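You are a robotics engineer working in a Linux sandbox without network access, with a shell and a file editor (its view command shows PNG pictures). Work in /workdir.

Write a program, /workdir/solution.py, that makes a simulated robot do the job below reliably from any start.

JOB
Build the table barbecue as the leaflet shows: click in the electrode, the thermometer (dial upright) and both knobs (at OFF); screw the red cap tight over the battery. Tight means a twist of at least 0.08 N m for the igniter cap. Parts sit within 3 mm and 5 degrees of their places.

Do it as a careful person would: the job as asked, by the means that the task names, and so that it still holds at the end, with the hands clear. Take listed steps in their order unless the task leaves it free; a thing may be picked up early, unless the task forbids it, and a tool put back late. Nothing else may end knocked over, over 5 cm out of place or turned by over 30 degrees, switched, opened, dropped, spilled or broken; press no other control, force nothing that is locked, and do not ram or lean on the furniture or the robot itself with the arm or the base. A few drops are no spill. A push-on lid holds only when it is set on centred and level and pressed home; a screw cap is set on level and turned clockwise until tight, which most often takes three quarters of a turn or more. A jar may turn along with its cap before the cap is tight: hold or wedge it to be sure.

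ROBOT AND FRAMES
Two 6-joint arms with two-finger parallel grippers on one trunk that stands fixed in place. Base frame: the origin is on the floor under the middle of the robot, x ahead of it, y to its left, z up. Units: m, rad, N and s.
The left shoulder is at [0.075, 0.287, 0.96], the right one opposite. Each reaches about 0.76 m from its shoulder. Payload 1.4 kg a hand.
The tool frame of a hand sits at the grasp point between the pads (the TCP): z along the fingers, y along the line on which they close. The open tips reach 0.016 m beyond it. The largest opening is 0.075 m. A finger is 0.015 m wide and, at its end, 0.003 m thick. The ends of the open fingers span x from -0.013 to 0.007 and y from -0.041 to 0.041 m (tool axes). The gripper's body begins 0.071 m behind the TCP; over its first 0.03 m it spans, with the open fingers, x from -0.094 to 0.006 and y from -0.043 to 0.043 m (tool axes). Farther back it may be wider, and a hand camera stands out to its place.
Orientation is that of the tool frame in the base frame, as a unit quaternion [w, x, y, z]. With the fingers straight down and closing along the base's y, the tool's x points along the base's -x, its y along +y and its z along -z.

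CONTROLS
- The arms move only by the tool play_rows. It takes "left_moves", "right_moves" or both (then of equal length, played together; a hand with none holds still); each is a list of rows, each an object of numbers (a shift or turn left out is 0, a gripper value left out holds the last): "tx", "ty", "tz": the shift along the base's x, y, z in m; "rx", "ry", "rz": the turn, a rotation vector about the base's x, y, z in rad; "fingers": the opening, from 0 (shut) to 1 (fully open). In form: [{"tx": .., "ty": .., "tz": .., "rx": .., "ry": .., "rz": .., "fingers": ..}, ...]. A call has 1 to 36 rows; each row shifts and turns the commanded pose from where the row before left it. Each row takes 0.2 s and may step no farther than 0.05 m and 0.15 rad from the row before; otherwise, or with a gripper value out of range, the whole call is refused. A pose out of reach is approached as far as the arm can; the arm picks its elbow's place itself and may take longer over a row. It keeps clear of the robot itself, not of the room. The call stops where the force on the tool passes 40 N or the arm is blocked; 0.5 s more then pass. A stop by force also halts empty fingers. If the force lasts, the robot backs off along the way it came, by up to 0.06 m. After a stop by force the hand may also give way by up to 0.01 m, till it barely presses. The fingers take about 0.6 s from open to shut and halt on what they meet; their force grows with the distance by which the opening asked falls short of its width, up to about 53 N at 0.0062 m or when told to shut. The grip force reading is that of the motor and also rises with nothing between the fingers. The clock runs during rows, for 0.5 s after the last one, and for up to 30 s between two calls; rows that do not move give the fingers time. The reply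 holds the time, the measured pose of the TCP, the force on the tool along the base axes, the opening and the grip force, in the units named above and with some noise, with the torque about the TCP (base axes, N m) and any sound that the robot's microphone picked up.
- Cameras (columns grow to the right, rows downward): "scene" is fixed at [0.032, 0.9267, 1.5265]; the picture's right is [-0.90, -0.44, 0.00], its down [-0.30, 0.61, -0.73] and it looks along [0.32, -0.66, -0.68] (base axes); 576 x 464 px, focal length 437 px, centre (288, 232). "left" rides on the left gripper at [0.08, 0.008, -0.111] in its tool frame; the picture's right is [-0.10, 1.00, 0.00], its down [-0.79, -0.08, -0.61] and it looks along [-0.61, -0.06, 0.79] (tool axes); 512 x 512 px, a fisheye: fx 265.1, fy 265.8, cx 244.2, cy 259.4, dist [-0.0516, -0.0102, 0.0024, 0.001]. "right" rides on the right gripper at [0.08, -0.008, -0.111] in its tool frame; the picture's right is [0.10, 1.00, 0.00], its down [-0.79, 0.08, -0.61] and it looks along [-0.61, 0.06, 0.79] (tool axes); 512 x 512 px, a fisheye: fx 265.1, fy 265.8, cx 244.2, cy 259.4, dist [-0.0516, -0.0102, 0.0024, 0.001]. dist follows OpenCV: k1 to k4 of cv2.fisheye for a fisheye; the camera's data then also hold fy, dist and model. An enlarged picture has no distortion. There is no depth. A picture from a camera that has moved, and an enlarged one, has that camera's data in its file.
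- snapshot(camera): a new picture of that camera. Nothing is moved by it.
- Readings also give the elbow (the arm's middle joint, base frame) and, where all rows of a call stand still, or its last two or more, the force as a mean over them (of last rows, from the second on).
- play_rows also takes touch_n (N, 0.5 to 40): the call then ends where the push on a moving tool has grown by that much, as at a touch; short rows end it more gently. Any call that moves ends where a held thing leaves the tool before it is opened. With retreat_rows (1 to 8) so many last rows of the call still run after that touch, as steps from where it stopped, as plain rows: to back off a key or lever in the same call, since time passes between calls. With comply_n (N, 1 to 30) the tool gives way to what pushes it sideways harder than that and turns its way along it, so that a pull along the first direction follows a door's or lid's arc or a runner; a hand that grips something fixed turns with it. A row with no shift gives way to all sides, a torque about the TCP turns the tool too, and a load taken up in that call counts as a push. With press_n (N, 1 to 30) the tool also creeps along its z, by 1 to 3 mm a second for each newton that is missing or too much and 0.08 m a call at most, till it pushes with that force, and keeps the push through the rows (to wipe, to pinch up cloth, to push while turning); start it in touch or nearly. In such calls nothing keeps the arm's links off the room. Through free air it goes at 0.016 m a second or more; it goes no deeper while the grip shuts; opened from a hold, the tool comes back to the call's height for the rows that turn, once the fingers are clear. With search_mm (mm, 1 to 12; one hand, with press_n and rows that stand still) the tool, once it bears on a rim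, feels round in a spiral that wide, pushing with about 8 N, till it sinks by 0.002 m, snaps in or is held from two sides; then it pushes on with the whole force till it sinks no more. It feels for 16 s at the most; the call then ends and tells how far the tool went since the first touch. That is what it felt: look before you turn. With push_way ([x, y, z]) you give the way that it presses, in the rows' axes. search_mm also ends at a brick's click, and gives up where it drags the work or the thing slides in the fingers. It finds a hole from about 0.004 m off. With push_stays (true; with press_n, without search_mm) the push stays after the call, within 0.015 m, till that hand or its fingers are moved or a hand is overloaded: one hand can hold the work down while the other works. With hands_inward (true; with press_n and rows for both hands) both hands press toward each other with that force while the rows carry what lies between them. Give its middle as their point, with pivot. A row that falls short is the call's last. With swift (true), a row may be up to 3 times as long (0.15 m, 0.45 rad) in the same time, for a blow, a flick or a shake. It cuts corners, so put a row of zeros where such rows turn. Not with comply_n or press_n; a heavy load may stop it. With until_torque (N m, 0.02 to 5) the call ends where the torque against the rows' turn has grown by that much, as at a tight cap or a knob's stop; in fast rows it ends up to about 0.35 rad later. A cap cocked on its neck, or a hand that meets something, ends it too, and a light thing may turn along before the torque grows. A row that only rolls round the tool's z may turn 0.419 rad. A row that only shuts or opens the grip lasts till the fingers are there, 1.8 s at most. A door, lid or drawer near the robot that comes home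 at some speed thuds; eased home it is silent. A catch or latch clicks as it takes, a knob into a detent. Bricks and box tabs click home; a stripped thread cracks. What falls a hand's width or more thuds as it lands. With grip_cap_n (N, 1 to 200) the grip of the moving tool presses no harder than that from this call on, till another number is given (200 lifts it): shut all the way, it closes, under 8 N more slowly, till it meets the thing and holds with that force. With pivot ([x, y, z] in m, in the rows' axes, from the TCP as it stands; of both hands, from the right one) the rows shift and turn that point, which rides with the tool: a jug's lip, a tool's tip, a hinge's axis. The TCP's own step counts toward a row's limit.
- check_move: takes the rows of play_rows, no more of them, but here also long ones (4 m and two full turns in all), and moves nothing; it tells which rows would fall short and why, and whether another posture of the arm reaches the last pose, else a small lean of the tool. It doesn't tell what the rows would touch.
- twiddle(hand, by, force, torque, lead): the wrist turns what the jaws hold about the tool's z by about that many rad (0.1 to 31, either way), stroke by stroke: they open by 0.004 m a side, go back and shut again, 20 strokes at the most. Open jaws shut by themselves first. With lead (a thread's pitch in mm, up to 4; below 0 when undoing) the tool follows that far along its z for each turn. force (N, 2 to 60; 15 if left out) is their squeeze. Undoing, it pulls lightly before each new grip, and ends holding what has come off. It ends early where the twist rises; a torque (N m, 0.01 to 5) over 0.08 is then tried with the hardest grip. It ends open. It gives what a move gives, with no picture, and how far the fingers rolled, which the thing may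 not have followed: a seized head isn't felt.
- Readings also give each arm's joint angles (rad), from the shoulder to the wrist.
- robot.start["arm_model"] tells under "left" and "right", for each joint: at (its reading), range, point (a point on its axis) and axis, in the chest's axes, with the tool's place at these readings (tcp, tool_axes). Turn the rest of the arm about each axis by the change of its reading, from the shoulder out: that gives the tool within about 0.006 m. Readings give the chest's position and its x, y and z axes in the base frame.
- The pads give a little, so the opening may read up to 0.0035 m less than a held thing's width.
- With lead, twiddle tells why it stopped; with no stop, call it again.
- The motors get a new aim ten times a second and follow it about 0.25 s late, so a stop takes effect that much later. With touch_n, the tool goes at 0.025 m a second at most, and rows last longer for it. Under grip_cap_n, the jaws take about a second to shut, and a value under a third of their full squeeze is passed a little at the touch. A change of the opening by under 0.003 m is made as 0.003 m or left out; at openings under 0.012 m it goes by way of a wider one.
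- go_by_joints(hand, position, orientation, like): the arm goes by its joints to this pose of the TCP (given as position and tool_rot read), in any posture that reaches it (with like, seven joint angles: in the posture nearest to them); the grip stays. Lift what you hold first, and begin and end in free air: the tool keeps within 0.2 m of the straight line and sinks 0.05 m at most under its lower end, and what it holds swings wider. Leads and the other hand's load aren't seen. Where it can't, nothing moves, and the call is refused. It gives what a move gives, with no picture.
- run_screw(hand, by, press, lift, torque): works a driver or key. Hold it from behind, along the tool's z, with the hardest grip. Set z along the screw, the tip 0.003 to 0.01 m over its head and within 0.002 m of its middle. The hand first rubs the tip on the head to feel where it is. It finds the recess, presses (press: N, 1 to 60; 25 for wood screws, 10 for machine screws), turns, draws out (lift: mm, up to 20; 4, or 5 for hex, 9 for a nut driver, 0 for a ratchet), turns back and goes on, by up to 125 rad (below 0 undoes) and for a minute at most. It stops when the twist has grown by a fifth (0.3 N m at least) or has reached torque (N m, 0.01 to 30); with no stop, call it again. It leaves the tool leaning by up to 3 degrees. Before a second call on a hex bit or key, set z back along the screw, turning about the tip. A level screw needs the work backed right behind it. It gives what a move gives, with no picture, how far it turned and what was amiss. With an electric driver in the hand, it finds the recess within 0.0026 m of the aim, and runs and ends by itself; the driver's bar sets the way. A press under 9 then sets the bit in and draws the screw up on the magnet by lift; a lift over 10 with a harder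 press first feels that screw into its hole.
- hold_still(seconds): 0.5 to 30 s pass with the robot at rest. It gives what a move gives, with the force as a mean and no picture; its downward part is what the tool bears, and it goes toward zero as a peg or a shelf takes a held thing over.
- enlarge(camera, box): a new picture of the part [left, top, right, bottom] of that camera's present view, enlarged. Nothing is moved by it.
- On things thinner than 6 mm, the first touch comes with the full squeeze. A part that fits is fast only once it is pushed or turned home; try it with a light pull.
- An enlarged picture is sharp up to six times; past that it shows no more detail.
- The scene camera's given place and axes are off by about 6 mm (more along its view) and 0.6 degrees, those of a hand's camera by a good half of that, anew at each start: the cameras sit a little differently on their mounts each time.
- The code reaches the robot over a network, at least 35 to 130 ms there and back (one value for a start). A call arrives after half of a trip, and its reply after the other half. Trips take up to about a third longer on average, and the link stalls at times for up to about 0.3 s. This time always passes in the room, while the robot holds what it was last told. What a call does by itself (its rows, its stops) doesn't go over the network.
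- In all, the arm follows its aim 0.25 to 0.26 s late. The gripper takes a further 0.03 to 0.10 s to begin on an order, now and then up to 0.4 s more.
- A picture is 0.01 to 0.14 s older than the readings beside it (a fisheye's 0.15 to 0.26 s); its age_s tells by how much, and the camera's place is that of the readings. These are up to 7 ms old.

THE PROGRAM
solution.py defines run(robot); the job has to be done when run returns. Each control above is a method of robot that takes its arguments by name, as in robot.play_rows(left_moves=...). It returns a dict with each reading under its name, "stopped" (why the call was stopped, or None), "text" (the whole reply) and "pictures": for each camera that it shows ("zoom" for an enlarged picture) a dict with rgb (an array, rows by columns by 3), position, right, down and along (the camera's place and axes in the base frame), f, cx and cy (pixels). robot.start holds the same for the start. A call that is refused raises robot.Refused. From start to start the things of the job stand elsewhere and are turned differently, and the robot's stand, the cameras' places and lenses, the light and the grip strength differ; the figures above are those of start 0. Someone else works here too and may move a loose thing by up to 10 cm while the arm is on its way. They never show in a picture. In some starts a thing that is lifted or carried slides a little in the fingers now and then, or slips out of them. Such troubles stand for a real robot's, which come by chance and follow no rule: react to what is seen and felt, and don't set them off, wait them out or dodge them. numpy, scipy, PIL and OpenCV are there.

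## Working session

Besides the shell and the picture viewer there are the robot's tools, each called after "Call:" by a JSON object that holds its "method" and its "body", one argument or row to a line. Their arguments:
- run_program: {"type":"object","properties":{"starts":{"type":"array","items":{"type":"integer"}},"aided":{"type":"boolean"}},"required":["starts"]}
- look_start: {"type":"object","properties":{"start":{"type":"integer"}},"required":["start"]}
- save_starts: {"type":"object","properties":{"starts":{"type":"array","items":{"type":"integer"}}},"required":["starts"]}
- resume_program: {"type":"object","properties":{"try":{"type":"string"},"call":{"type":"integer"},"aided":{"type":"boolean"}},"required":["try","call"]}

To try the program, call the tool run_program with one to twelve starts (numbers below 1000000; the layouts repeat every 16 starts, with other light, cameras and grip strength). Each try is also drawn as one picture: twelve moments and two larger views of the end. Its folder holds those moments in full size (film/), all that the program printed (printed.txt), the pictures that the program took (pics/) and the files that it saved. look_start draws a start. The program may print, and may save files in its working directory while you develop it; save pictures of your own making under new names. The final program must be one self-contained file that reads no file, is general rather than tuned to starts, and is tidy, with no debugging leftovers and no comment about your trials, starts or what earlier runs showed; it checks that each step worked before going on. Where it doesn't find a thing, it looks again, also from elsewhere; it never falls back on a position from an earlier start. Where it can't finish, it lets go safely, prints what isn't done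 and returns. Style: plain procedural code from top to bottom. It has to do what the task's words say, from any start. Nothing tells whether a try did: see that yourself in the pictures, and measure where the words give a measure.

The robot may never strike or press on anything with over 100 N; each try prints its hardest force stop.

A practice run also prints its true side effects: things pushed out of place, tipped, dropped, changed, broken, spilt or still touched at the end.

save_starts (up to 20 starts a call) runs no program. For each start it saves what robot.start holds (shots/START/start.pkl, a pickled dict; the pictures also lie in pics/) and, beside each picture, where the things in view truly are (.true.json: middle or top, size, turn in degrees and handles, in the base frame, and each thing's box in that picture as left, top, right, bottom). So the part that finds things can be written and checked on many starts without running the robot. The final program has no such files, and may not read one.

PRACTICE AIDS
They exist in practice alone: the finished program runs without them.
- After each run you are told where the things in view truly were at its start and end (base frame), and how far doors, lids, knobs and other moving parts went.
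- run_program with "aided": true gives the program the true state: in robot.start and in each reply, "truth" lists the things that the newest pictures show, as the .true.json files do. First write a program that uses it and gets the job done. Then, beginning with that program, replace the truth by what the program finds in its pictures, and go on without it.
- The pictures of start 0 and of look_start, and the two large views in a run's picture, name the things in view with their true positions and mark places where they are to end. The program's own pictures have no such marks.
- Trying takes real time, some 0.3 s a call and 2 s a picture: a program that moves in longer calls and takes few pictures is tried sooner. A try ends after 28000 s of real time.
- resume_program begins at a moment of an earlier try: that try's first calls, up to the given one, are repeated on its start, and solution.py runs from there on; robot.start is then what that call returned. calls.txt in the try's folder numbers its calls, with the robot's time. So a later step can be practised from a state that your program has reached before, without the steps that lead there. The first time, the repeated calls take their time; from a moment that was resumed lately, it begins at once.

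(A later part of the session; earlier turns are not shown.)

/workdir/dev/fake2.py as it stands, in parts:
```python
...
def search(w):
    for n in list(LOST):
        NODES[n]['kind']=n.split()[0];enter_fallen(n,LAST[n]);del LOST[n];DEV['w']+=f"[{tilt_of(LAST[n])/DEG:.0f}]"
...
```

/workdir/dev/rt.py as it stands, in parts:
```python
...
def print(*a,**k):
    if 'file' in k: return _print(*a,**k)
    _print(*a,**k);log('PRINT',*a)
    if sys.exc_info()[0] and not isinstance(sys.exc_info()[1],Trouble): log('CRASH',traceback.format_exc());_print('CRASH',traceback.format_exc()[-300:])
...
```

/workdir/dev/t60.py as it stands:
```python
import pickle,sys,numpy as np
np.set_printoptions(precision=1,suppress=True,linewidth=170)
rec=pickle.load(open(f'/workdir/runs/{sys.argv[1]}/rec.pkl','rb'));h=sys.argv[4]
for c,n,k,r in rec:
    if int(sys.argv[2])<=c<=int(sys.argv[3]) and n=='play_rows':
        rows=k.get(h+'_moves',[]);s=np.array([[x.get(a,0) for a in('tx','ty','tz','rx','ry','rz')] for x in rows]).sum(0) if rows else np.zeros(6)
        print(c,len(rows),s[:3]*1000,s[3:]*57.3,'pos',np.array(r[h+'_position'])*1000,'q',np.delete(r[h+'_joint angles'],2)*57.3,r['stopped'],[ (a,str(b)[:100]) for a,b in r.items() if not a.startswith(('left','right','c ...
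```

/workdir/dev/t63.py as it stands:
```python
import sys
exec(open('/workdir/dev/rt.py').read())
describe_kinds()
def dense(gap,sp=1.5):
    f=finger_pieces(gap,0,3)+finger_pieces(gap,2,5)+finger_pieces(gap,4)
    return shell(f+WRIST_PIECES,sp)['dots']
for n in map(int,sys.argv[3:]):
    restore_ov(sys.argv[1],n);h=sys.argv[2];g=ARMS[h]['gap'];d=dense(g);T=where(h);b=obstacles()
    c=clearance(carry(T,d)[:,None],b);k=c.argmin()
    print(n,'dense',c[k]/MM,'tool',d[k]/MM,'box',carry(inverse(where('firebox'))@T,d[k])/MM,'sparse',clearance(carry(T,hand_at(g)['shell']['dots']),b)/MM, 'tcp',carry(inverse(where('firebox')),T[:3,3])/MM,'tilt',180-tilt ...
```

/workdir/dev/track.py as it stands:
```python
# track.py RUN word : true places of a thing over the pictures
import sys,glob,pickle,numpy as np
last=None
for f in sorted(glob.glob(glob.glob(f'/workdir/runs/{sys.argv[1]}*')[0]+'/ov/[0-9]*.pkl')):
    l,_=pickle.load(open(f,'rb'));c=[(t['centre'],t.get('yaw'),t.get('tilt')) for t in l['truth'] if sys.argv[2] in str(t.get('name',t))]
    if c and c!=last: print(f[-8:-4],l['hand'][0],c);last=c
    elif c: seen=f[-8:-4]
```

View /workdir/v/a.png

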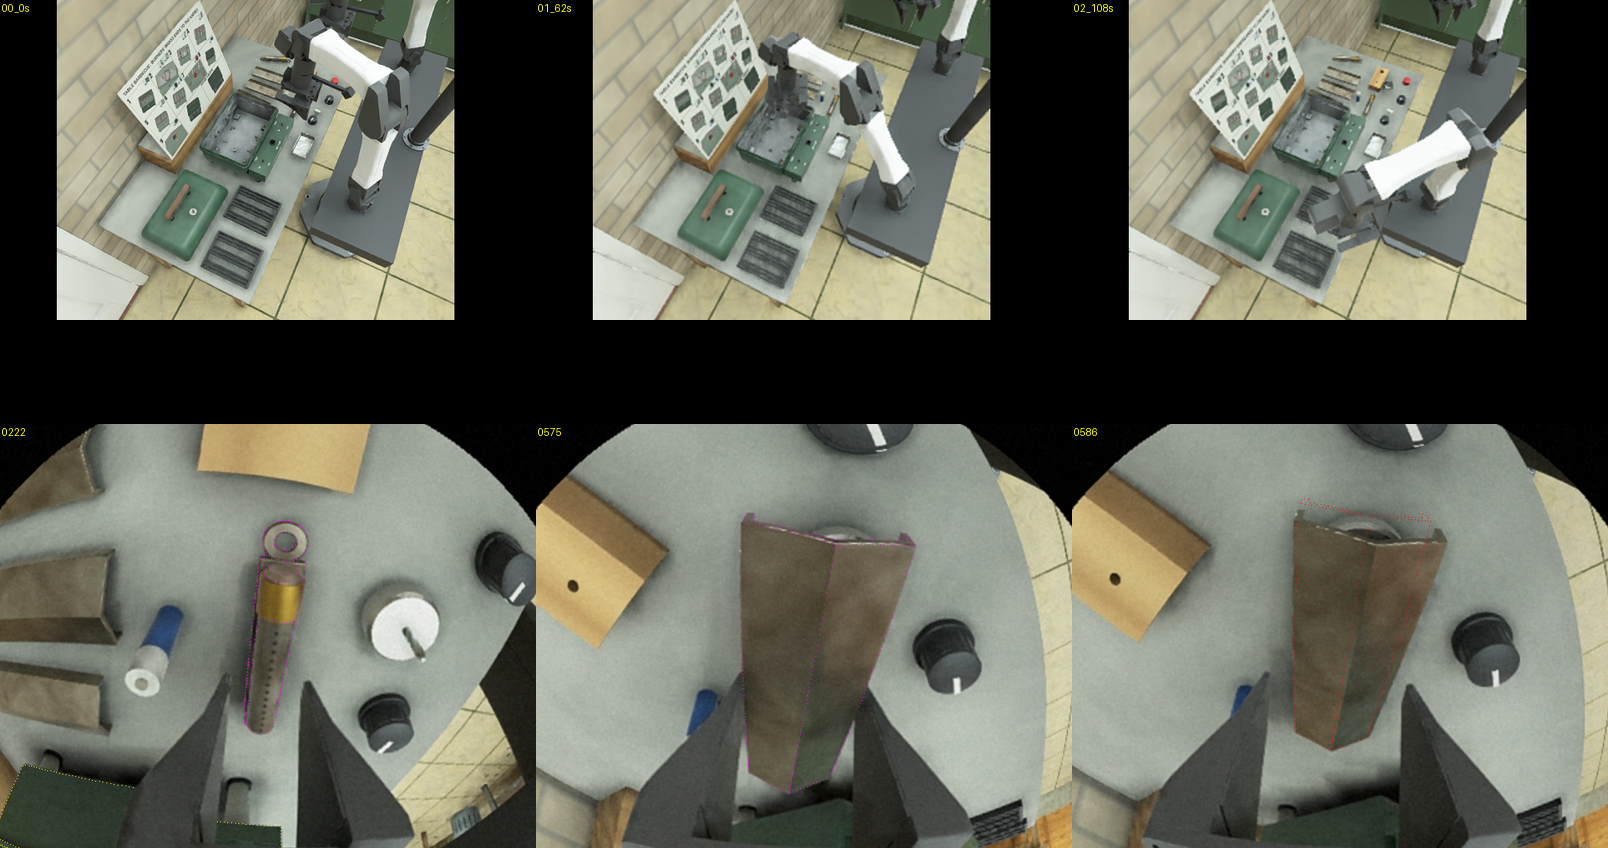

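```bash
cd /workdir && cat src/i_gone.py; W=200 ./lg 049_start63 1135 1260 | grep -vE ' > |marks|TRAVEL|see (firebox|stand)' | cut -c1-150 | head -70
```

```text
# ---------------------------------------------------------------- finding what has fallen or was moved

ASIDES = np.array([(0, 0, 0), (0, 0.09, 0), (0, -0.09, 0), (-0.08, 0, 0), (0.05, 0.05, 0)])
BETWEEN_VIEWS = doubt(1, 1, 0.4, 0.4)
TIPPED = {"cup": (90, 180), "burner": (97, -97), "tent": (153.6,), "knob": (100, 180), "cap": (90, 180)}


def fallen_guesses(name, lens, area):
    """Likely poses of a thing that lies any way up over these points of the table, on it or on top of other things."""
    kind_name, news, places = name.split()[0], unexplained(lens), []
    bodies = [(kind_of(thing)["shell"], where(thing)) for thing in things()]
    for height in (0, 0.03, 0.065, 0.1, 0.16):
        borne = clearance(area[:, None] + (height - 0.01) * UP, bodies, 1) < size_of(kind_name) / 3
        level = (area + height * UP)[borne | (height == 0)]
        if len(level):
            places += likely_poses(kind_name, lens, level, np.arange(0, 360, 10) * DEG, news)
    return [T for _, group in sorted(places, key=lambda place: -place[0])[:4] for T in group]


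def sharpest(name, T, view):
    """Of the pictures from one place, the last that shows the whole thing, or else the first."""
    points = carry(T, kind_of(name)["mesh"]["points"])
    return next((lens for lens in view[::-1] if in_picture(lens, project(lens, carry(inverse(lens["outlook"][0]), points))).all()),
                view[0])


def resting_like(name, T):
    """The poses at rest on the table, right way up or not, of a thing that is seen about this pose."""
    facts, kind_name, poses = kind_of(name), NODES[name]["kind"], []
    length = np.cross(UP, T[:3, 2]) if is_round(kind_name) else T[:3, 1]
    for tilt in [tilt_of(rest) for rest in facts["rests"]] + list(np.radians(TIPPED.get(kind_name, ()))):
        for half in (0, np.pi)[:1 + (kind_name in ("burner", "hood") or abs(np.sin(tilt)) > 0.1)]:
            S = spin(np.arctan2(-length[0], length[1]) + half) @ pose(rot_y(tilt))
            place = carry(inverse(where("table")), middle_of(name, T)) - middle_of(name, S)
            poses.append(where("table") @ shift(*place[:2], -carry(S, facts["mesh"]["points"])[:, 2].min()) @ S)
    return poses


def weigh_fallen(name, T, views, at_rest=False):
    """Fits a thing to pictures from several places in turn; its rank also counts how many edges it explains, and that
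    it lies askew only where something props it."""
    ray = np.r_[0.06 * (middle_of(name, T) - views[0][0]["outlook"][0][:3, 3]), 0, 0, 0]
    spread = doubt(4, 0.7, 0.5, 5) if at_rest else doubt(2 + 12 * size_of(NODES[name]["kind"]), 2, 9, 5)
    spread = np.c_[lever(T[:3, 3] - middle_of(name, T)) @ spread, ray * (not at_rest)]
    cov, floor, readings = spread @ spread.T, BETWEEN_VIEWS @ BETWEEN_VIEWS.T, []
    for view in views * 2:
        result = sight(name, sharpest(name, T, view), T, root_of(cov + floor), 2, 0.62)
        if result["count"] > 20:
            gain = cov @ np.linalg.solve(np.eye(6) + result["info"] @ floor, result["info"])
            T, cov = result["T"], np.linalg.solve(np.eye(6) + gain, cov) * 1.5
    for view in views:
        lens = sharpest(name, T, view)
        result = sight(name, lens, T, BETWEEN_VIEWS, 1)
        colour, _, shown = colour_match(name, lens, result["T"])
        readings.append((result["score"] + 0.4 * colour, np.log(1 + result["count"] / 100), shown + 1e-3))
    merits, edges, shown = np.array(readings).T
    dots = carry(T, np.vstack([kind_of(name)["mesh"]["points"], kind_of(name)["shell"]["dots"]]))
    prop = clearance(dots, [(kind_of(thing)["shell"], where(thing)) for thing in things() if thing != name], 0.1)
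    gap = min(prop, dots[:, 2].min() - table_height())
    merit = np.average(merits, weights=shown) - 10 * max(-gap - 0.004, gap - 0.015, 0) - max(0.5 - shown.mean(), 0)
    return dict(T=T, merit=merit, rank=merit + 0.3 * edges.mean() + (0.15 if at_rest else 0.07 * (prop < 4 * MM)))


def enter_fallen(name, T):
    """Enters a thing at the pose found, or at rest on the table if it is all but there."""
    T, facts = inverse(where("table")) @ T, kind_of(name)
    low = carry(T, facts["mesh"]["points"])[:, 2].min()
    rest = min(facts["rests"], key=lambda rest: abs(tilt_of(rest) - tilt_of(T)))
    if low < 5 * MM and abs(tilt_of(rest) - tilt_of(T)) < np.interp(size_of(NODES[name]["kind"]), (0.04, 0.15), (0.15, 0.05)):
        FALLEN.discard(name)
        R = rot(unit(np.cross(UP, T[:3, 2])) * (tilt_of(rest) - tilt_of(T))) @ T[:3, :3]
        set_node(name, "table", pose(R, (T[0, 3], T[1, 3], rest[2, 3])), doubt(2, 0.3, 0.1, 3), wander=WANDERS.get(name, ON_TABLE))
    else:
        FALLEN.add(name)
        set_node(name, "table", raised(T, max(-low, 0)), doubt(1.5, 1.5, 3, 3), wander=ASKEW)


def find_fallen(name, point):
    """Looks for a thing that may lie any way up near this point, and settles its pose by pictures from three places."""
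    kind_name, hand, views, pool = name.split()[0], HANDS[int(point[1] < -0.03)], [], []
    area = table_points()[norm(table_points() - point) < 0.17]
    for aside in ASIDES:
        if len(views) == 3 or len(views) == 2 and not pool:
            break
        try:
            travel(hand, view_of(hand, point + aside, distances=(0.26, 0.22, 0.3, 0.34)))
        except Trouble:
            continue
        lens = look_about(hand)
        note_table_tone(lens, table_points())
        guesses, view = fallen_guesses(name, lens, area), [dict(lens, outlook=outlook(name, lens))]
        set_node(name, "table", np.eye(4), ASKEW, kind=kind_name, seat=None)
        results = sorted((weigh_fallen(name, T, [view]) for T in guesses), key=lambda result: -result["rank"])
        pool += [(result, view) for result in results[:6] if result["merit"] > 0.5]
        if pool:
            point = middle_of(name, max((result for result, _ in pool), key=lambda result: result["rank"])["T"])
            ball = point + (0.5 * size_of(kind_name) + 0.012) * np.vstack([np.eye(3), -np.eye(3)])
            view.append(dict(picture(hand, ball), outlook=view[0]["outlook"]))
        views.append(view)
        forget(name)
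    if pool and len(views) > 1:
        NODES[name]["kind"] = kind_name
        best = max((weigh_fallen(name, result["T"], sorted(views, key=lambda view: view is not own)) for result, own in pool),
                   key=lambda result: result["rank"])
        if middle_of(name, best["T"])[2] < table_height() + 0.04:
            best = max([best] + [weigh_fallen(name, T, views, True) for T in resting_like(name, best["T"])],
                       key=lambda result: result["rank"])
        REPORT_FALLEN(name, best, views, pool)
        enter_fallen(name, best["T"]) if best["merit"] > 0.62 else forget(name)


def search(wanted):
    """Looks for what has gone from its place: about that place first, then, if it is wanted now, all over the table."""
    RIG["surveyed"] = False
    for name in sorted(LOST, key=lambda name: name not in FALLEN):
        point = LOST[name]
        for turn, nearer in ((0, 0), (0.6, 0.05), (-0.6, -0.05)) * (name not in FALLEN):
            if name in missing():
                scan_from(HANDS[int(point[1] < -0.03)], point - (nearer, 0, 0), turn)
        if name in missing() and name.split()[0] in SEATS:
            find_fallen(name, point)
        del LOST[name]
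    survey((0.2,), wanted)
    for _, x, y, _ in VIEWS:
        for name in set(missing()) & set(wanted) - {"firebox"}:
            find_fallen(name, carry(where("stand"), np.array([x, y, 0.03])))
    survey((-0.3, 0.7), wanted)
    RIG["surveyed"] = True
1135 1824 see hood 1135 W True 0.64 189 0.1 0.2 -0.4 |-0.0 -0.0 -0.0
1135 1824 see hood 1134 W True 0.63 190 0.1 0.2 -0.3 |0.0 -0.0 0.0
1135 1824 SEAT hood believed -0.3 1.0 -0.1 |0.4 0.2 0.1 true [0. 1.5 -0.] tilt 0 yaw 0
1135 1824 friction [1.1 3.4 0.9 4. 5.3 4.] [1.1 2.5 2. 5. 4.2 4.5]
1135 1824 SAVE put hood real 1495
1135 1824 TAKE thermometer left cost 0.2
1140 1840 see thermometer 1140 W False 0.18 378 0.0 0.0 -0.0 |-0.0 0.0 0.0
1141 1840 see thermometer 1141 Z False 0.14 451 0.0 0.0 -0.0 |-0.0 0.0 0.0
1141 1840 LOSE thermometer
1141 1840 TROUBLE take it is not where it was
1141 1840 PRINT thermometer: it is not where it was
1141 1840 RECOVER thermometer
1141 1840 BACK_OFF left
1147 1849 SEARCH ['firebox', 'thermometer']
1153 1864 see tent 2 1153 W True 0.62 225 4.5 7.3 0.6 |0.0 0.1 -1.6
1153 1864 see rack 1153 W True 0.72 223 0.6 1.5 -0.6 |0.1 -0.0 0.0
1153 1864 cand thermometer 1153 W m -0.15 s 0.17 c -0.79 b 0.44 v 1.00 err 51 4
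1153 1864 cand thermometer 1153 W m 0.39 s 0.42 c -0.07 b 0.07 v 0.94 err 183 84
1153 1864 cand thermometer 1153 W m 0.00 s 0.35 c -0.09 b 0.26 v 0.79 err 187 129
1153 1864 cand thermometer 1153 W m 0.41 s 0.54 c -0.30 b -0.02 v 1.00 err 91 102
1153 1864 stand now [1.2 -4.8] missing 1
1153 1864 TRUE tent [367. -44. 0.] tilt 8
1153 1864 TRUE thermometer [332. -78. 36.] tilt 180
1155 1870 see tent 2 1155 W True 0.65 184 1.4 1.4 0.9 |-0.0 0.0 0.2
1155 1870 see rack 1155 W True 0.75 223 -0.1 0.4 -0.1 |0.0 0.0 0.0
1155 1870 cand thermometer 1155 W m -0.10 s 0.21 c -0.77 b 0.62 v 1.00 err 57 6
1155 1870 cand thermometer 1155 W m 0.27 s 0.53 c -0.15 b -0.66 v 1.00 err 177 87
1155 1870 cand thermometer 1155 W m 0.56 s 0.52 c 0.25 b -0.22 v 0.82 err 167 84
1156 1870 cand thermometer 1156 Z m 0.28 s 0.40 c 0.08 b -0.49 v 1.00 err 164 82
1156 1870 cand thermometer 1155 W m 0.54 s 0.64 c -0.20 b -0.04 v 1.00 err 103 99
1157 1870 cand thermometer 1157 Z m 0.37 s 0.43 c 0.14 b -0.37 v 1.00 err 124 81
1157 1870 stand now [1.2 -4.9] missing 1
1157 1870 TRUE tent [367. -44. 0.] tilt 8
1157 1870 TRUE thermometer [332. -78. 36.] tilt 180
1159 1877 see tent 2 1159 W True 0.73 234 -5.5 -3.5 -0.6 |-0.3 0.5 -0.3
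1159 1877 see rack 1159 W True 0.66 223 -0.7 0.6 -0.1 |0.0 0.1 -0.1
1159 1877 cand thermometer 1159 W m -0.09 s 0.21 c -0.75 b 0.64 v 1.00 err 83 4
1159 1877 cand thermometer 1159 W m 0.36 s 0.36 c -0.00 b 0.37 v 0.84 err 250 5
1159 1877 cand thermometer 1159 W m 0.41 s 0.42 c -0.02 b 0.05 v 1.00 err 125 83
1159 1877 cand thermometer 1159 W m 0.39 s 0.40 c -0.03 b 0.06 v 1.00 err 119 82
1159 1877 stand now [1.2 -5.] missing 1
1159 1877 TRUE tent [367. -44. 0.] tilt 8
1159 1877 FIND_FALLEN thermometer
1161 1882 see tent 2 1161 W True 0.62 207 4.5 4.6 1.9 |-0.2 0.3 -0.3
1161 1882 see rack 1161 W True 0.75 224 0.3 1.1 -0.5 |0.1 -0.0 0.0
1163 1885 see tent 2 1163 W True 0.65 187 -1.9 -3.9 2.5 |-0.6 0.8 1.1
1163 1885 see rack 1163 W True 0.76 241 0.1 1.3 -1.0 |0.2 -0.0 -0.1
1167 1895 cand thermometer 1167 W m 0.05 s 0.28 c -0.57 b 0.20 v 0.90 err 77 3
1167 1895 cand thermometer 1167 W m 0.48 s 0.42 c 0.30 b -0.21 v 1.00 err 444 178
1167 1895 cand thermometer 1167 W m 0.57 s 0.50 c 0.33 b -0.20 v 1.00 err 775 90
1168 1895 cand thermometer 1168 Z m 0.42 s 0.39 c 0.17 b -0.12 v 1.00 err 733 89
1168 1895 cand thermometer 1167 W m 0.00 s 0.88 c -0.38 b 0.24 v 0.47 err 398 90
1168 1895 stand now [1.2 -5.] missing 1
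1170 1901 cand thermometer 1170 W m 0.16 s 0.39 c -0.09 b -0.67 v 0.93 err 78 10
1170 1901 cand thermometer 1170 W m 0.71 s 0.73 c 0.06 b -0.17 v 1.00 err 431 100
1171 1901 cand thermometer 1171 Z m 0.65 s 0.59 c 0.14 b 0.03 v 1.00 err 433 102
1171 1901 stand now [1.2 -5.] missing 0
1171 1901 PLAN_FETCH thermometer
1171 1901 PRINT thermometer: there is no way to hold it
1171 1901 RECOVER thermometer
1171 1901 BACK_OFF left
1174 1907 stand now [1.2 -4.9] missing 0
1174 1907 PLAN_FETCH thermometer
1174 1907 PRINT thermometer: there is no way to hold it
1174 1907 RECOVER thermometer
1174 1907 BACK_OFF left
1177 1912 stand now [1.2 -4.8] missing 0
1177 1912 PLAN_FETCH thermometer
1182 1923 see thermometer 1182 W False 0.39 106 0.0 0.0 0.0 |-0.0 -0.0 -0.0
1183 1923 see thermometer 1183 Z False 0.24 163 0.0 0.0 0.0 |-0.0 -0.0 -0.0
```

```bash
cd /workdir && python - <<'E'
import glob,re,collections
T=collections.defaultdict(list);F=collections.defaultdict(list)
for f in sorted(glob.glob('runs/04*/log.txt')+glob.glob('runs/03[5-9]*/log.txt')):
    for l in open(f):
        m=re.search(r'cand (\w+)( \d)? \d+ Z m (\S+) s (\S+) c (\S+) b (\S+) v (\S+) err (\S+) (\S+)',l)
        if m and m[8]!='nan':
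            r=tuple(float(m[i]) for i in (3,4,5,6))
            (T if float(m[8])<25 else F)[m[1]].append(r)
for k in T:
    print(k,'true',sorted(T[k])[:5],'n',len(T[k]));print('    false',sorted(F[k])[::-1][:5],len(F[k]))
E
```

```text
tent true [(0.0, 0.8, 0.95, 0.73), (0.0, 0.82, 0.95, 0.64), (0.38, 0.22, 0.47, -0.08), (0.42, 0.27, 0.59, -0.28), (0.75, 0.74, 0.68, -0.89)] n 87
    false [(0.68, 0.31, 0.92, 0.03), (0.65, 0.38, 0.97, -0.39), (0.65, 0.36, 0.9, -0.27), (0.63, 0.45, 0.82, -0.5), (0.63, 0.26, 0.99, -0.07)] 59
battery true [(-0.12, 0.13, -0.62, 0.17), (0.0, 0.33, 0.22, 0.39), (0.0, 0.34, 0.18, 0.24), (0.15, 0.22, -0.17, 0.25), (0.16, 0.22, -0.15, 0.05)] n 83
    false [(0.79, 0.51, 0.69, 0.04), (0.69, 0.45, 0.59, 0.17), (0.48, 0.33, 0.58, -0.28), (0.41, 0.29, 0.49, -0.26), (0.4, 0.28, 0.51, -0.26)] 5
burner true [(0.33, 0.25, 0.41, -0.27), (0.34, 0.37, -0.07, 0.32), (0.37, 0.28, 0.23, 0.06), (0.4, 0.3, 0.24, 0.3), (0.4, 0.37, 0.41, -0.44)] n 94
    false [(0.37, 0.37, 0.56, -0.75)] 1
knob true [(0.0, 0.89, 0.73, 0.76), (0.19, 0.22, -0.06, 0.47), (0.83, 0.66, 0.43, 0.73), (0.85, 0.66, 0.47, 0.74), (0.87, 0.7, 0.44, 0.6)] n 55
    false [(0.52, 0.37, 0.47, -0.12), (0.49, 0.31, 0.47, -0.03), (0.41, 0.35, 0.39, -0.32), (0.39, 0.31, 0.2, 0.35), (0.37, 0.25, 0.39, -0.13)] 11
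grate true [(0.56, 0.38, 0.89, -0.58), (0.58, 0.41, 0.83, -0.55), (0.62, 0.36, 0.93, -0.35), (0.63, 0.27, 0.91, 0.08), (0.68, 0.42, 0.83, -0.21)] n 58
    false [(0.8, 0.56, 0.58, 0.51), (0.74, 0.48, 0.73, -0.09), (0.64, 0.46, 0.45, 0.16), (0.63, 0.27, 0.9, 0.07), (0.43, 0.18, 0.82, -0.27)] 8
cup true [(0.35, 0.35, 0.0, 0.19), (0.36, 0.35, 0.02, 0.51), (0.37, 0.34, 0.06, 0.62), (0.37, 0.35, 0.06, 0.61), (0.37, 0.38, -0.03, 0.57)] n 112
    false [(0.59, 0.53, 0.14, 0.36), (0.57, 0.5, 0.16, 0.4), (0.55, 0.5, 0.12, 0.6), (0.54, 0.57, 0.17, -0.31), (0.53, 0.54, 0.0, -0.06)] 37
thermometer true [(0.35, 0.36, -0.0, 0.1), (0.42, 0.38, 0.1, 0.15), (0.46, 0.4, 0.16, 0.33), (0.58, 0.61, -0.07, 0.39), (0.68, 0.66, 0.04, 0.58)] n 28
    false [(0.65, 0.59, 0.14, 0.03), (0.65, 0.58, 0.17, 0.01), (0.6, 0.72, -0.3, 0.69), (0.6, 0.61, -0.03, 0.17), (0.6, 0.52, 0.21, 0.54)] 179
cap true [(0.0, 0.36, 0.08, 0.12), (0.21, 0.13, 0.31, -0.13), (1.0, 0.68, 0.81, 0.04), (1.02, 0.69, 0.84, 0.03), (1.09, 0.73, 0.99, -0.12)] n 30
    false [] 0
electrode true [(0.6, 0.47, 0.32, 0.62), (0.65, 0.58, 0.18, 0.75), (0.67, 0.62, 0.12, 0.77), (0.67, 0.69, -0.03, 0.77), (0.68, 0.69, -0.03, 0.62)] n 28
    false [(0.78, 0.48, 0.93, -0.25), (0.69, 0.36, 0.82, 0.07), (0.67, 0.44, 0.59, 0.24), (0.66, 0.48, 0.45, 0.14), (0.58, 0.46, 0.28, 0.38)] 57
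```

```bash
cd /workdir && W=200 ./lg 049_start57 500 650 | grep -vE ' > |marks|home_in|friction' | cut -c1-150 | head -130
```

```text
 501 795 lower 14 calls [-0.4 0. 32.7] -> [-0.2 0.4 5.2] rot [-0.2 -0.3 0.1]
 502 795 see firebox 502 W True 0.65 459 0.6 -0.0 0.4 |-0.0 -0.1 0.0
 502 795 see tent 2 502 W True 0.63 120 -0.2 -0.0 0.2 |-0.0 0.0 0.0
 502 795 SEAT tent 2 believed -0.3 -0.9 1.0 |0.1 -0.2 0.1 true [0.6 -1.2 0.] tilt 0 yaw -180
 502 795 MAKE_FAST tent 2
 502 795 LET_GO tent 2
 505 801 CHECK_SEATED tent 2
 506 801 see firebox 506 W True 0.70 736 0.2 0.2 0.2 |0.0 -0.0 -0.0
 506 801 see tent 2 506 W True 0.78 139 -1.9 0.4 -0.1 |-0.2 0.7 0.0
 507 801 see tent 2 507 Z True 0.77 138 -0.1 0.2 0.1 |0.1 -0.4 0.0
 507 801 see tent 1 506 W False 0.62 170 0.0 -0.0 0.0 |0.0 -0.0 -0.0
 507 801 see tent 2 506 W True 0.75 141 -0.5 0.0 0.4 |-0.0 -0.0 -0.0
 507 801 SEAT tent 2 believed -0.5 -2.1 -0.0 |0.2 -0.3 -179.9 true [0.6 -1.2 0.] tilt 0 yaw 0
 507 801 SAVE put tent 2 real 567
 507 801 TAKE tent 3 left cost 4.9
 507 801 TRAVEL left [505. 6. 788.] tilt 15
 511 808 see firebox 511 W True 0.64 191 -0.4 0.8 0.0 |0.2 0.1 -0.0
 511 808 see tent 3 511 W True 0.73 162 -0.2 -0.1 -0.0 |-0.0 0.0 0.1
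 512 808 see tent 3 512 Z True 0.80 161 -0.0 0.0 0.0 |-0.0 0.0 0.1
 514 810 see tent 3 514 Z True 0.73 174 -0.6 -0.6 -0.2 |-0.0 0.1 -0.1
 521 818 lower 4 calls [0.3 -8.5 14.2] -> [-0.3 8.5 -0.1] rot [2.1 -0.3 0.7]
 525 823 see tent 3 525 Z True 0.73 167 -0.9 -0.3 -0.7 |-2.0 0.1 0.7
 525 823 held -0.7 -0.3 -0.3 |1.8 0.4 -1.1
 525 823 SAVE took tent 3 real 579
 525 823 FEED_IN tent 3 roll 0
 525 823 TRAVEL left [475. 289. 918.] tilt 15
 528 829 see firebox 528 W True 0.49 592 -3.9 1.3 -2.0 |0.2 0.5 -0.4
 528 829 see tent 3 528 W True 0.64 166 -0.2 0.1 0.1 |0.2 0.2 -0.0
 528 829 SEAT tent 3 believed 0.1 1.0 91.2 |0.3 0.3 -0.8 true [-1.8 6.9 90.] tilt 0 yaw -180
 530 832 see firebox 530 W True 0.48 517 -1.7 -1.2 -0.2 |-0.2 0.2 -0.0
 530 832 see tent 3 530 W True 0.62 167 -0.2 -0.0 0.1 |0.0 0.1 -0.0
 530 832 SEAT tent 3 believed -1.3 -1.4 58.0 |-0.2 0.2 -0.4 true [-0.7 5. 57.] tilt 0 yaw -180
 532 835 see firebox 532 W True 0.48 447 -1.8 -0.9 -0.2 |-0.1 0.2 -0.0
 532 835 see tent 3 532 W True 0.64 165 -0.2 0.1 0.3 |0.1 0.1 0.0
 532 835 SEAT tent 3 believed -0.9 0.3 29.8 |-0.3 0.2 -0.2 true [-0.8 7. 29.] tilt 0 yaw -180
 534 837 see firebox 534 W True 0.50 440 -0.4 -0.4 0.1 |-0.0 0.1 -0.0
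 534 837 see tent 3 534 W True 0.64 163 -0.1 0.0 0.3 |0.1 0.1 0.0
 534 837 SEAT tent 3 believed -0.4 -0.2 28.7 |-0.6 0.3 -0.1 true [-0.7 6. 28.] tilt 0 yaw -180
 546 852 lower 12 calls [-0.1 0.4 32.7] -> [0.1 -0.8 9.3] rot [0. -0.2 0.2]
 547 852 see firebox 547 W True 0.49 412 -1.5 -0.7 -0.2 |-0.1 0.2 0.0
 547 852 see tent 3 547 W True 0.69 130 2.5 0.1 -5.5 |-1.5 -23.6 -0.8
 547 852 SEAT tent 3 believed -0.1 3.8 0.1 |24.1 0.0 -0.7 true [0.1 8. -31.] tilt 23 yaw -180
 547 852 MAKE_FAST tent 3
 547 852 LET_GO tent 3
 550 860 CHECK_SEATED tent 3
 551 860 see firebox 551 W True 0.54 671 -3.7 1.9 -2.3 |0.3 0.5 -0.2
 551 860 see tent 3 551 W False 0.72 182 0.0 0.0 0.0 |-0.0 -0.0 0.0
 552 860 see tent 3 552 Z False 0.77 186 0.0 0.0 0.0 |-0.0 -0.0 0.0
 552 860 see tent 3 551 W True 0.72 182 -1.6 0.3 -0.3 |-0.8 0.7 -1.6
 552 860 see tent 1 551 W False 0.68 191 0.0 0.0 0.0 |-0.0 0.0 0.0
 552 860 see tent 2 551 W True 0.66 186 -2.2 -0.7 2.7 |-0.1 -0.1 -0.4
 552 860 see tent 3 551 W False 0.73 182 -0.0 0.0 0.0 |0.0 -0.0 -0.0
 552 860 SEAT tent 3 believed -0.4 -1.5 -0.2 |-1.2 1.1 178.6 true [-1.2 -1.1 -37.] tilt 20 yaw -2
 552 860 SAVE put tent 3 real 610
 552 860 TAKE tent 2 left cost 3.8
 552 860 TRAVEL left [450. 130. 888.] tilt 5
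 554 865 see firebox 554 W True 0.46 677 -3.1 0.6 -1.0 |0.1 0.4 0.2
 554 865 see tent 2 554 W True 0.80 132 -9.1 0.6 2.0 |-0.2 -0.7 -0.1
 555 865 see tent 2 555 Z True 0.77 135 1.1 0.1 -0.6 |0.2 -0.2 0.0
 558 870 see tent 2 558 Z True 0.68 122 -1.4 -0.8 -1.3 |-0.1 0.5 0.0
 564 878 lower 3 calls [0.3 0.2 12.5] -> [-0.8 0.1 -0.] rot [0.9 -0.2 -0.2]
 568 882 see tent 2 568 Z True 0.62 168 0.4 0.0 -0.1 |-1.0 1.3 0.0
 568 882 held -0.9 0.1 -0.8 |1.1 1.3 -0.1
 568 882 SAVE took tent 2 real 622
 568 882 FEED_IN tent 2 roll 0
 568 882 TRAVEL left [452. 130. 917.] tilt 6
 570 884 see firebox 570 W True 0.49 665 -0.3 0.0 -0.1 |0.0 0.1 -0.1
 570 884 see tent 2 570 W True 0.64 171 -0.1 0.0 -0.2 |0.2 0.1 -0.0
 570 884 SEAT tent 2 believed 1.0 0.1 87.2 |-0.2 0.2 -0.2 true [0.4 10.2 84.] tilt 0 yaw -180
 572 888 see firebox 572 W True 0.49 613 0.7 -1.4 -0.0 |-0.2 -0.1 -0.0
 572 888 see tent 2 572 W True 0.67 166 -0.0 -0.0 -0.1 |0.1 0.0 -0.0
 572 888 SEAT tent 2 believed -0.2 1.4 60.3 |0.5 -0.0 -0.1 true [-0.8 12.1 57.] tilt 0 yaw -180
 574 891 see firebox 574 W False 0.43 513 -0.0 0.0 -0.0 |0.0 0.0 -0.0
 574 891 see firebox 574 W True 0.67 503 -8.7 0.3 -1.2 |0.2 0.7 0.1
 574 891 see tent 2 574 W True 0.63 146 3.9 -0.4 2.0 |-1.0 -14.2 -0.2
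 574 891 SEAT tent 2 believed -0.8 7.7 31.0 |15.1 -0.5 -0.3 true [-1.6 9.1 8.] tilt 15 yaw -180
 578 898 see firebox 578 W True 0.66 530 -5.8 -0.2 -0.2 |0.1 0.8 -0.3
 578 898 see tent 2 578 W True 0.67 141 1.5 -0.1 -0.3 |-0.7 -9.3 -0.2
 578 898 SEAT tent 2 believed 0.2 6.3 29.7 |10.2 0.0 0.1 true [0.6 7.2 12.] tilt 12 yaw -179
 578 898 TROUBLE feed_in out of reach
 578 898 PRINT tent: out of reach
 578 898 RECOVER tent
 578 898 BACK_OFF left
 578 898 TRAVEL left [448. 199. 948.] tilt 6
 582 906 see firebox 582 W True 0.65 813 3.9 1.2 0.8 |0.2 -0.6 -0.2
 582 906 see stand 582 W True 0.63 55 3.5 3.1 2.9 |0.0 -0.1 -0.3
 582 906 stand now [0.7 -8.2] missing 0
 582 906 SET_DOWN tent 2 table [315. 5. -0.]
 582 906 TRAVEL left [318. 5. 788.] tilt 16
 586 916 see firebox 586 W True 0.75 267 -4.2 -2.5 -4.6 |-0.3 0.3 0.1
 586 916 see tent 2 586 W True 0.71 158 -1.3 0.1 -6.6 |-0.7 -4.0 -0.2
 594 927 lower 6 calls [-0.7 -0.2 15.5] -> [0.1 -2.1 9.6] rot [-0.5 0.8 0.3]
 594 927 LET_GO tent 2
 598 931 see firebox 598 W True 0.75 287 -0.6 -1.9 -2.3 |-0.2 0.0 -0.4
 598 931 see tent 2 598 W True 0.76 170 -0.2 -0.1 0.4 |-0.2 0.1 0.1
 599 931 see tent 2 599 Z True 0.78 170 0.2 0.0 0.2 |-0.1 0.1 0.0
 599 931 SAVE down tent 2 real 659
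 599 931 TAKE tent 2 left cost 2.0
 599 931 TRAVEL left [313. 3. 788.] tilt 15
 602 937 see firebox 602 W True 0.74 207 0.7 -3.1 -0.6 |-0.7 -0.2 0.3
 602 937 see tent 2 602 W True 0.74 173 1.1 -0.1 0.3 |-0.1 -0.0 0.2
 603 937 see tent 2 603 Z True 0.77 172 0.4 0.0 0.1 |-0.0 -0.0 0.0
 606 940 see tent 2 606 Z True 0.77 171 1.2 -2.2 0.8 |-0.4 -0.2 0.1
 611 946 lower 3 calls [-0.1 -1. 12.4] -> [-0. 0.2 0.7] rot [0. 0.3 0.]
 615 951 see tent 2 615 Z True 0.79 166 0.8 0.2 0.5 |-0.1 0.1 0.2
 615 951 held -0.4 0.2 0.5 |0.1 -0.1 -0.2
 615 951 SAVE took tent 2 real 668
 615 951 FEED_IN tent 2 roll 0
 615 951 TRAVEL left [447. 127. 919.] tilt 15
 618 956 see firebox 618 W True 0.58 608 3.0 2.2 1.4 |0.2 -0.5 0.0
 618 956 see tent 2 618 W True 0.59 163 -0.0 -0.0 0.1 |0.0 0.2 -0.0
 618 956 SEAT tent 2 believed 1.3 -2.3 85.8 |-0.9 0.0 0.5 true [1.3 -2.8 85.] tilt 0 yaw -179
 620 959 see firebox 620 W True 0.57 518 1.6 1.0 1.0 |0.1 -0.3 0.1
 620 959 see tent 2 620 W True 0.62 164 -0.0 -0.0 0.1 |-0.0 0.1 -0.0
 620 959 SEAT tent 2 believed 1.7 0.9 59.1 |-0.2 -0.1 -0.2 true [2.1 0.3 59.] tilt 0 yaw -180
 622 962 see firebox 622 W True 0.59 519 0.3 0.1 0.1 |-0.0 -0.1 0.0
 622 962 see tent 2 622 W True 0.65 164 -0.0 -0.0 0.1 |-0.0 0.0 -0.0
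 622 962 SEAT tent 2 believed -0.0 0.8 56.5 |-0.4 -0.1 -0.2 true [0.1 -0.8 56.] tilt 0 yaw -180
 624 964 see firebox 624 W True 0.63 519 2.4 -1.3 0.7 |-0.2 -0.4 0.1
 624 964 see tent 2 624 W True 0.62 139 -0.1 0.0 0.1 |0.0 -0.1 -0.0
 624 964 SEAT tent 2 believed -0.8 -0.6 31.5 |0.0 0.1 -0.2 true [0.1 0.2 31.] tilt 0 yaw -180
 627 967 see firebox 627 W True 0.64 502 -0.3 0.5 -0.2 |0.1 0.0 0.0
 627 967 see tent 2 627 W True 0.59 166 -0.0 -0.0 0.1 |-0.0 -0.1 -0.0
 627 967 SEAT tent 2 believed -0.3 0.3 29.7 |0.0 0.2 -0.2 true [-0. 1.2 29.] tilt 0 yaw -180
 641 984 lower 14 calls [0.3 0.3 33.7] -> [1.2 0.2 4.7] rot [0.2 -0.6 -0.]
 642 984 see firebox 642 W True 0.68 337 2.0 -0.3 1.0 |-0.1 -0.3 0.1
 642 984 see tent 2 642 W True 0.64 92 -0.2 -0.0 0.2 |-0.0 -0.0 0.0
 642 984 SEAT tent 2 believed -0.4 -0.7 -0.2 |0.3 0.3 -0.2 true [0.1 0.2 0.] tilt 0 yaw -180
 642 984 MAKE_FAST tent 2
 642 984 LET_GO tent 2
```

```bash
cd /workdir && python dev/track.py 049_start57 firebox; W=200 ./lg 049_start57 511 528 | cut -c1-170; python dev/t60.py 049_start57 511 528 left | cut -c1-200; python dev/t63.py 049_start57 left 512 514 525
```

```text
0009 l [([0.429, 0.211, 0.799], -93.0, 0)]
0525 l [([0.422, 0.208, 0.805], -95.0, 3)]
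0528 l [([0.419, 0.21, 0.799], -94.0, 0)]
 511 808 see firebox 511 W True 0.64 191 -0.4 0.8 0.0 |0.2 0.1 -0.0
 511 808 see tent 3 511 W True 0.73 162 -0.2 -0.1 -0.0 |-0.0 0.0 0.1
 512 808 see tent 3 512 Z True 0.80 161 -0.0 0.0 0.0 |-0.0 0.0 0.1
 512 808 home_in 0 calls [0.8 1. -0.6] -> [0.8 1. -0.6] rot [-0. 0.1 0.1]
 514 810 see tent 3 514 Z True 0.73 174 -0.6 -0.6 -0.2 |-0.0 0.1 -0.1
 515 811 > [0.6 3.3 -1.9] did [1.7 -0.7 -2.8] at [1.1 -4.3 -0.8] F [-4.6 0.7 0.9] 
 516 812 > [-1. 4. 0.8] did [-0.2 -2.4 1.4] at [0.9 -6.7 0.6] F [4. -6.2 -0.5] 
 517 813 > [-0.9 6.3 -0.5] did [-0.6 -1.8 1.6] at [0.3 -8.5 2.2] F [0.5 -6. -1.7] 
 517 813 home_in 3 calls [-0.6 -3.5 2.] -> [0.3 -8.5 2.2] rot [-2.8 -0.6 -0.4]
 518 815 > [-0.2 3. -4.] w [3.4 2.1 -0.] did [0.1 6. -2.3] at [0.4 -2.5 11.8] F [-2.8 -3.1 2.7] 
 519 816 > [-0.3 0. -4.] did [-0.2 0.7 -2.4] at [0.3 -1.8 9.4] F [-0.5 -5. 3.6] 
 520 817 > [-0.2 0. -4.] did [-1. 10.4 -8.7] at [-0.7 8.6 0.7] F [-2.7 0.1 1.5] 
 521 818 > [0.4 -5.2 -1.2] w [-4.1 0. -0.] did [0.4 -0.1 -0.9] at [-0.3 8.5 -0.1] F [4.2 -2.6 1.1] 
 521 818 lower 4 calls [0.3 -8.5 14.2] -> [-0.3 8.5 -0.1] rot [2.1 -0.3 0.7]
 525 823 see tent 3 525 Z True 0.73 167 -0.9 -0.3 -0.7 |-2.0 0.1 0.7
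 525 823 held -0.7 -0.3 -0.3 |1.8 0.4 -1.1
 525 823 friction [1.1 3.4 2.2 5. 4.2 4.5] [1. 3.3 1.2 5. 4.2 4.5]
 525 823 SAVE took tent 3 real 579
 525 823 FEED_IN tent 3 roll 0
 525 823 TRAVEL left [475. 289. 918.] tilt 15
 528 829 see firebox 528 W True 0.49 592 -3.9 1.3 -2.0 |0.2 0.5 -0.4
 528 829 see tent 3 528 W True 0.64 166 -0.2 0.1 0.1 |0.2 0.2 -0.0
 528 829 SEAT tent 3 believed 0.1 1.0 91.2 |0.3 0.3 -0.8 true [-1.8 6.9 90.] tilt 0 yaw -180
513 5 [ 11.7   9.9 -16.2] [-0.5  0.1 -1.2] pos [519.3  12.3 775.7] q [32.3 69.2 42.6 52.8 97.1 24.3] None []
515 3 [-0.4  3.9 -3. ] [0.3 0.4 0.3] pos [521.6  12.3 773.1] q [32.1 69.6 42.3 52.3 96.8 24.2] None []
516 3 [0.8 2.9 6.8] [-0.1 -0.2  0.3] pos [521.7  12.1 774.9] q [31.9 69.1 43.  51.9 95.9 24. ] None []
517 3 [-0.9  6.3 -0.6] [0.3 0.5 0.5] pos [522.8  12.2 777.2] q [31.5 67.8 45.1 50.2 94.9 24. ] None []
518 4 [-3.8  5.1 -8.2] [3.9 0.9 0.1] pos [522.1  16.  773.5] q [32.  70.2 40.8 53.9 97.5 24. ] None []
519 3 [-0.2 -0.  -4. ] [ 0.1  0.2 -0. ] pos [521.8  17.3 770.6] q [32.  70.5 41.  53.7 97.8 23.9] None []
520 3 [-0.1 -0.  -4. ] [ 0.1  0.2 -0. ] pos [520.   24.3 762.7] q [31.8 72.2 39.3 55.6 98.8 23.9] None []
521 3 [ 3.4 -7.1  3.4] [-1.5 -2.4 -0.4] pos [518.2  22.1 762.3] q [32.2 70.2 43.4 52.4 99.1 23.9] None []
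522 2 [0 0 0] [0. 0. 0.] pos [518.   21.4 761.9] q [32.3 69.6 44.8 51.3 99.1 23.9] None []
523 5 [-1.8  1.1 21.6] [ 0.3  0.5 -0. ] pos [511.6  23.  778.6] q [32.2 68.9 42.1 56.4 98.3 24. ] None []
524 5 [ -3.2 -17.5  14.6] [-1.2 -2.8  1. ] pos [501.2  12.8 785.2] q [33.8 66.8 44.9 55.8 99.2 26.5] None []
526 6 [-27.8  18.3 122.7] [ 0.3  0.5 -0. ] pos [488.3  24.9 917.5] q [ 34.   54.   39.4  70.9 100.6  26.7] None []
527 15 [-11.4 261.    1.5] [ 0.7  1.5 -1.6] pos [473.9 287.6 921.8] q [ 3.  26.3 84.9 52.1 92.  -4.8] None []
512 dense 9.49946 tool [  6.1  53.2 -55. ] box [145.5  41.1  98.8] sparse 9.549438 tcp [199.5  59.5  47.4] tilt 14.837999727412495
514 dense 3.183469 tool [-23.8  51.7 -65. ] box [139.2  76.8 100.2] sparse 3.2898335 tcp [191.2  69.6  31.6] tilt 15.434638128079229
525 dense 3.4110842 tool [-26.5  49.8 -55. ] box [139.4  66.8  99.9] sparse 3.5423038 tcp [186.7  53.9  38.3] tilt 13.910571606481625
```

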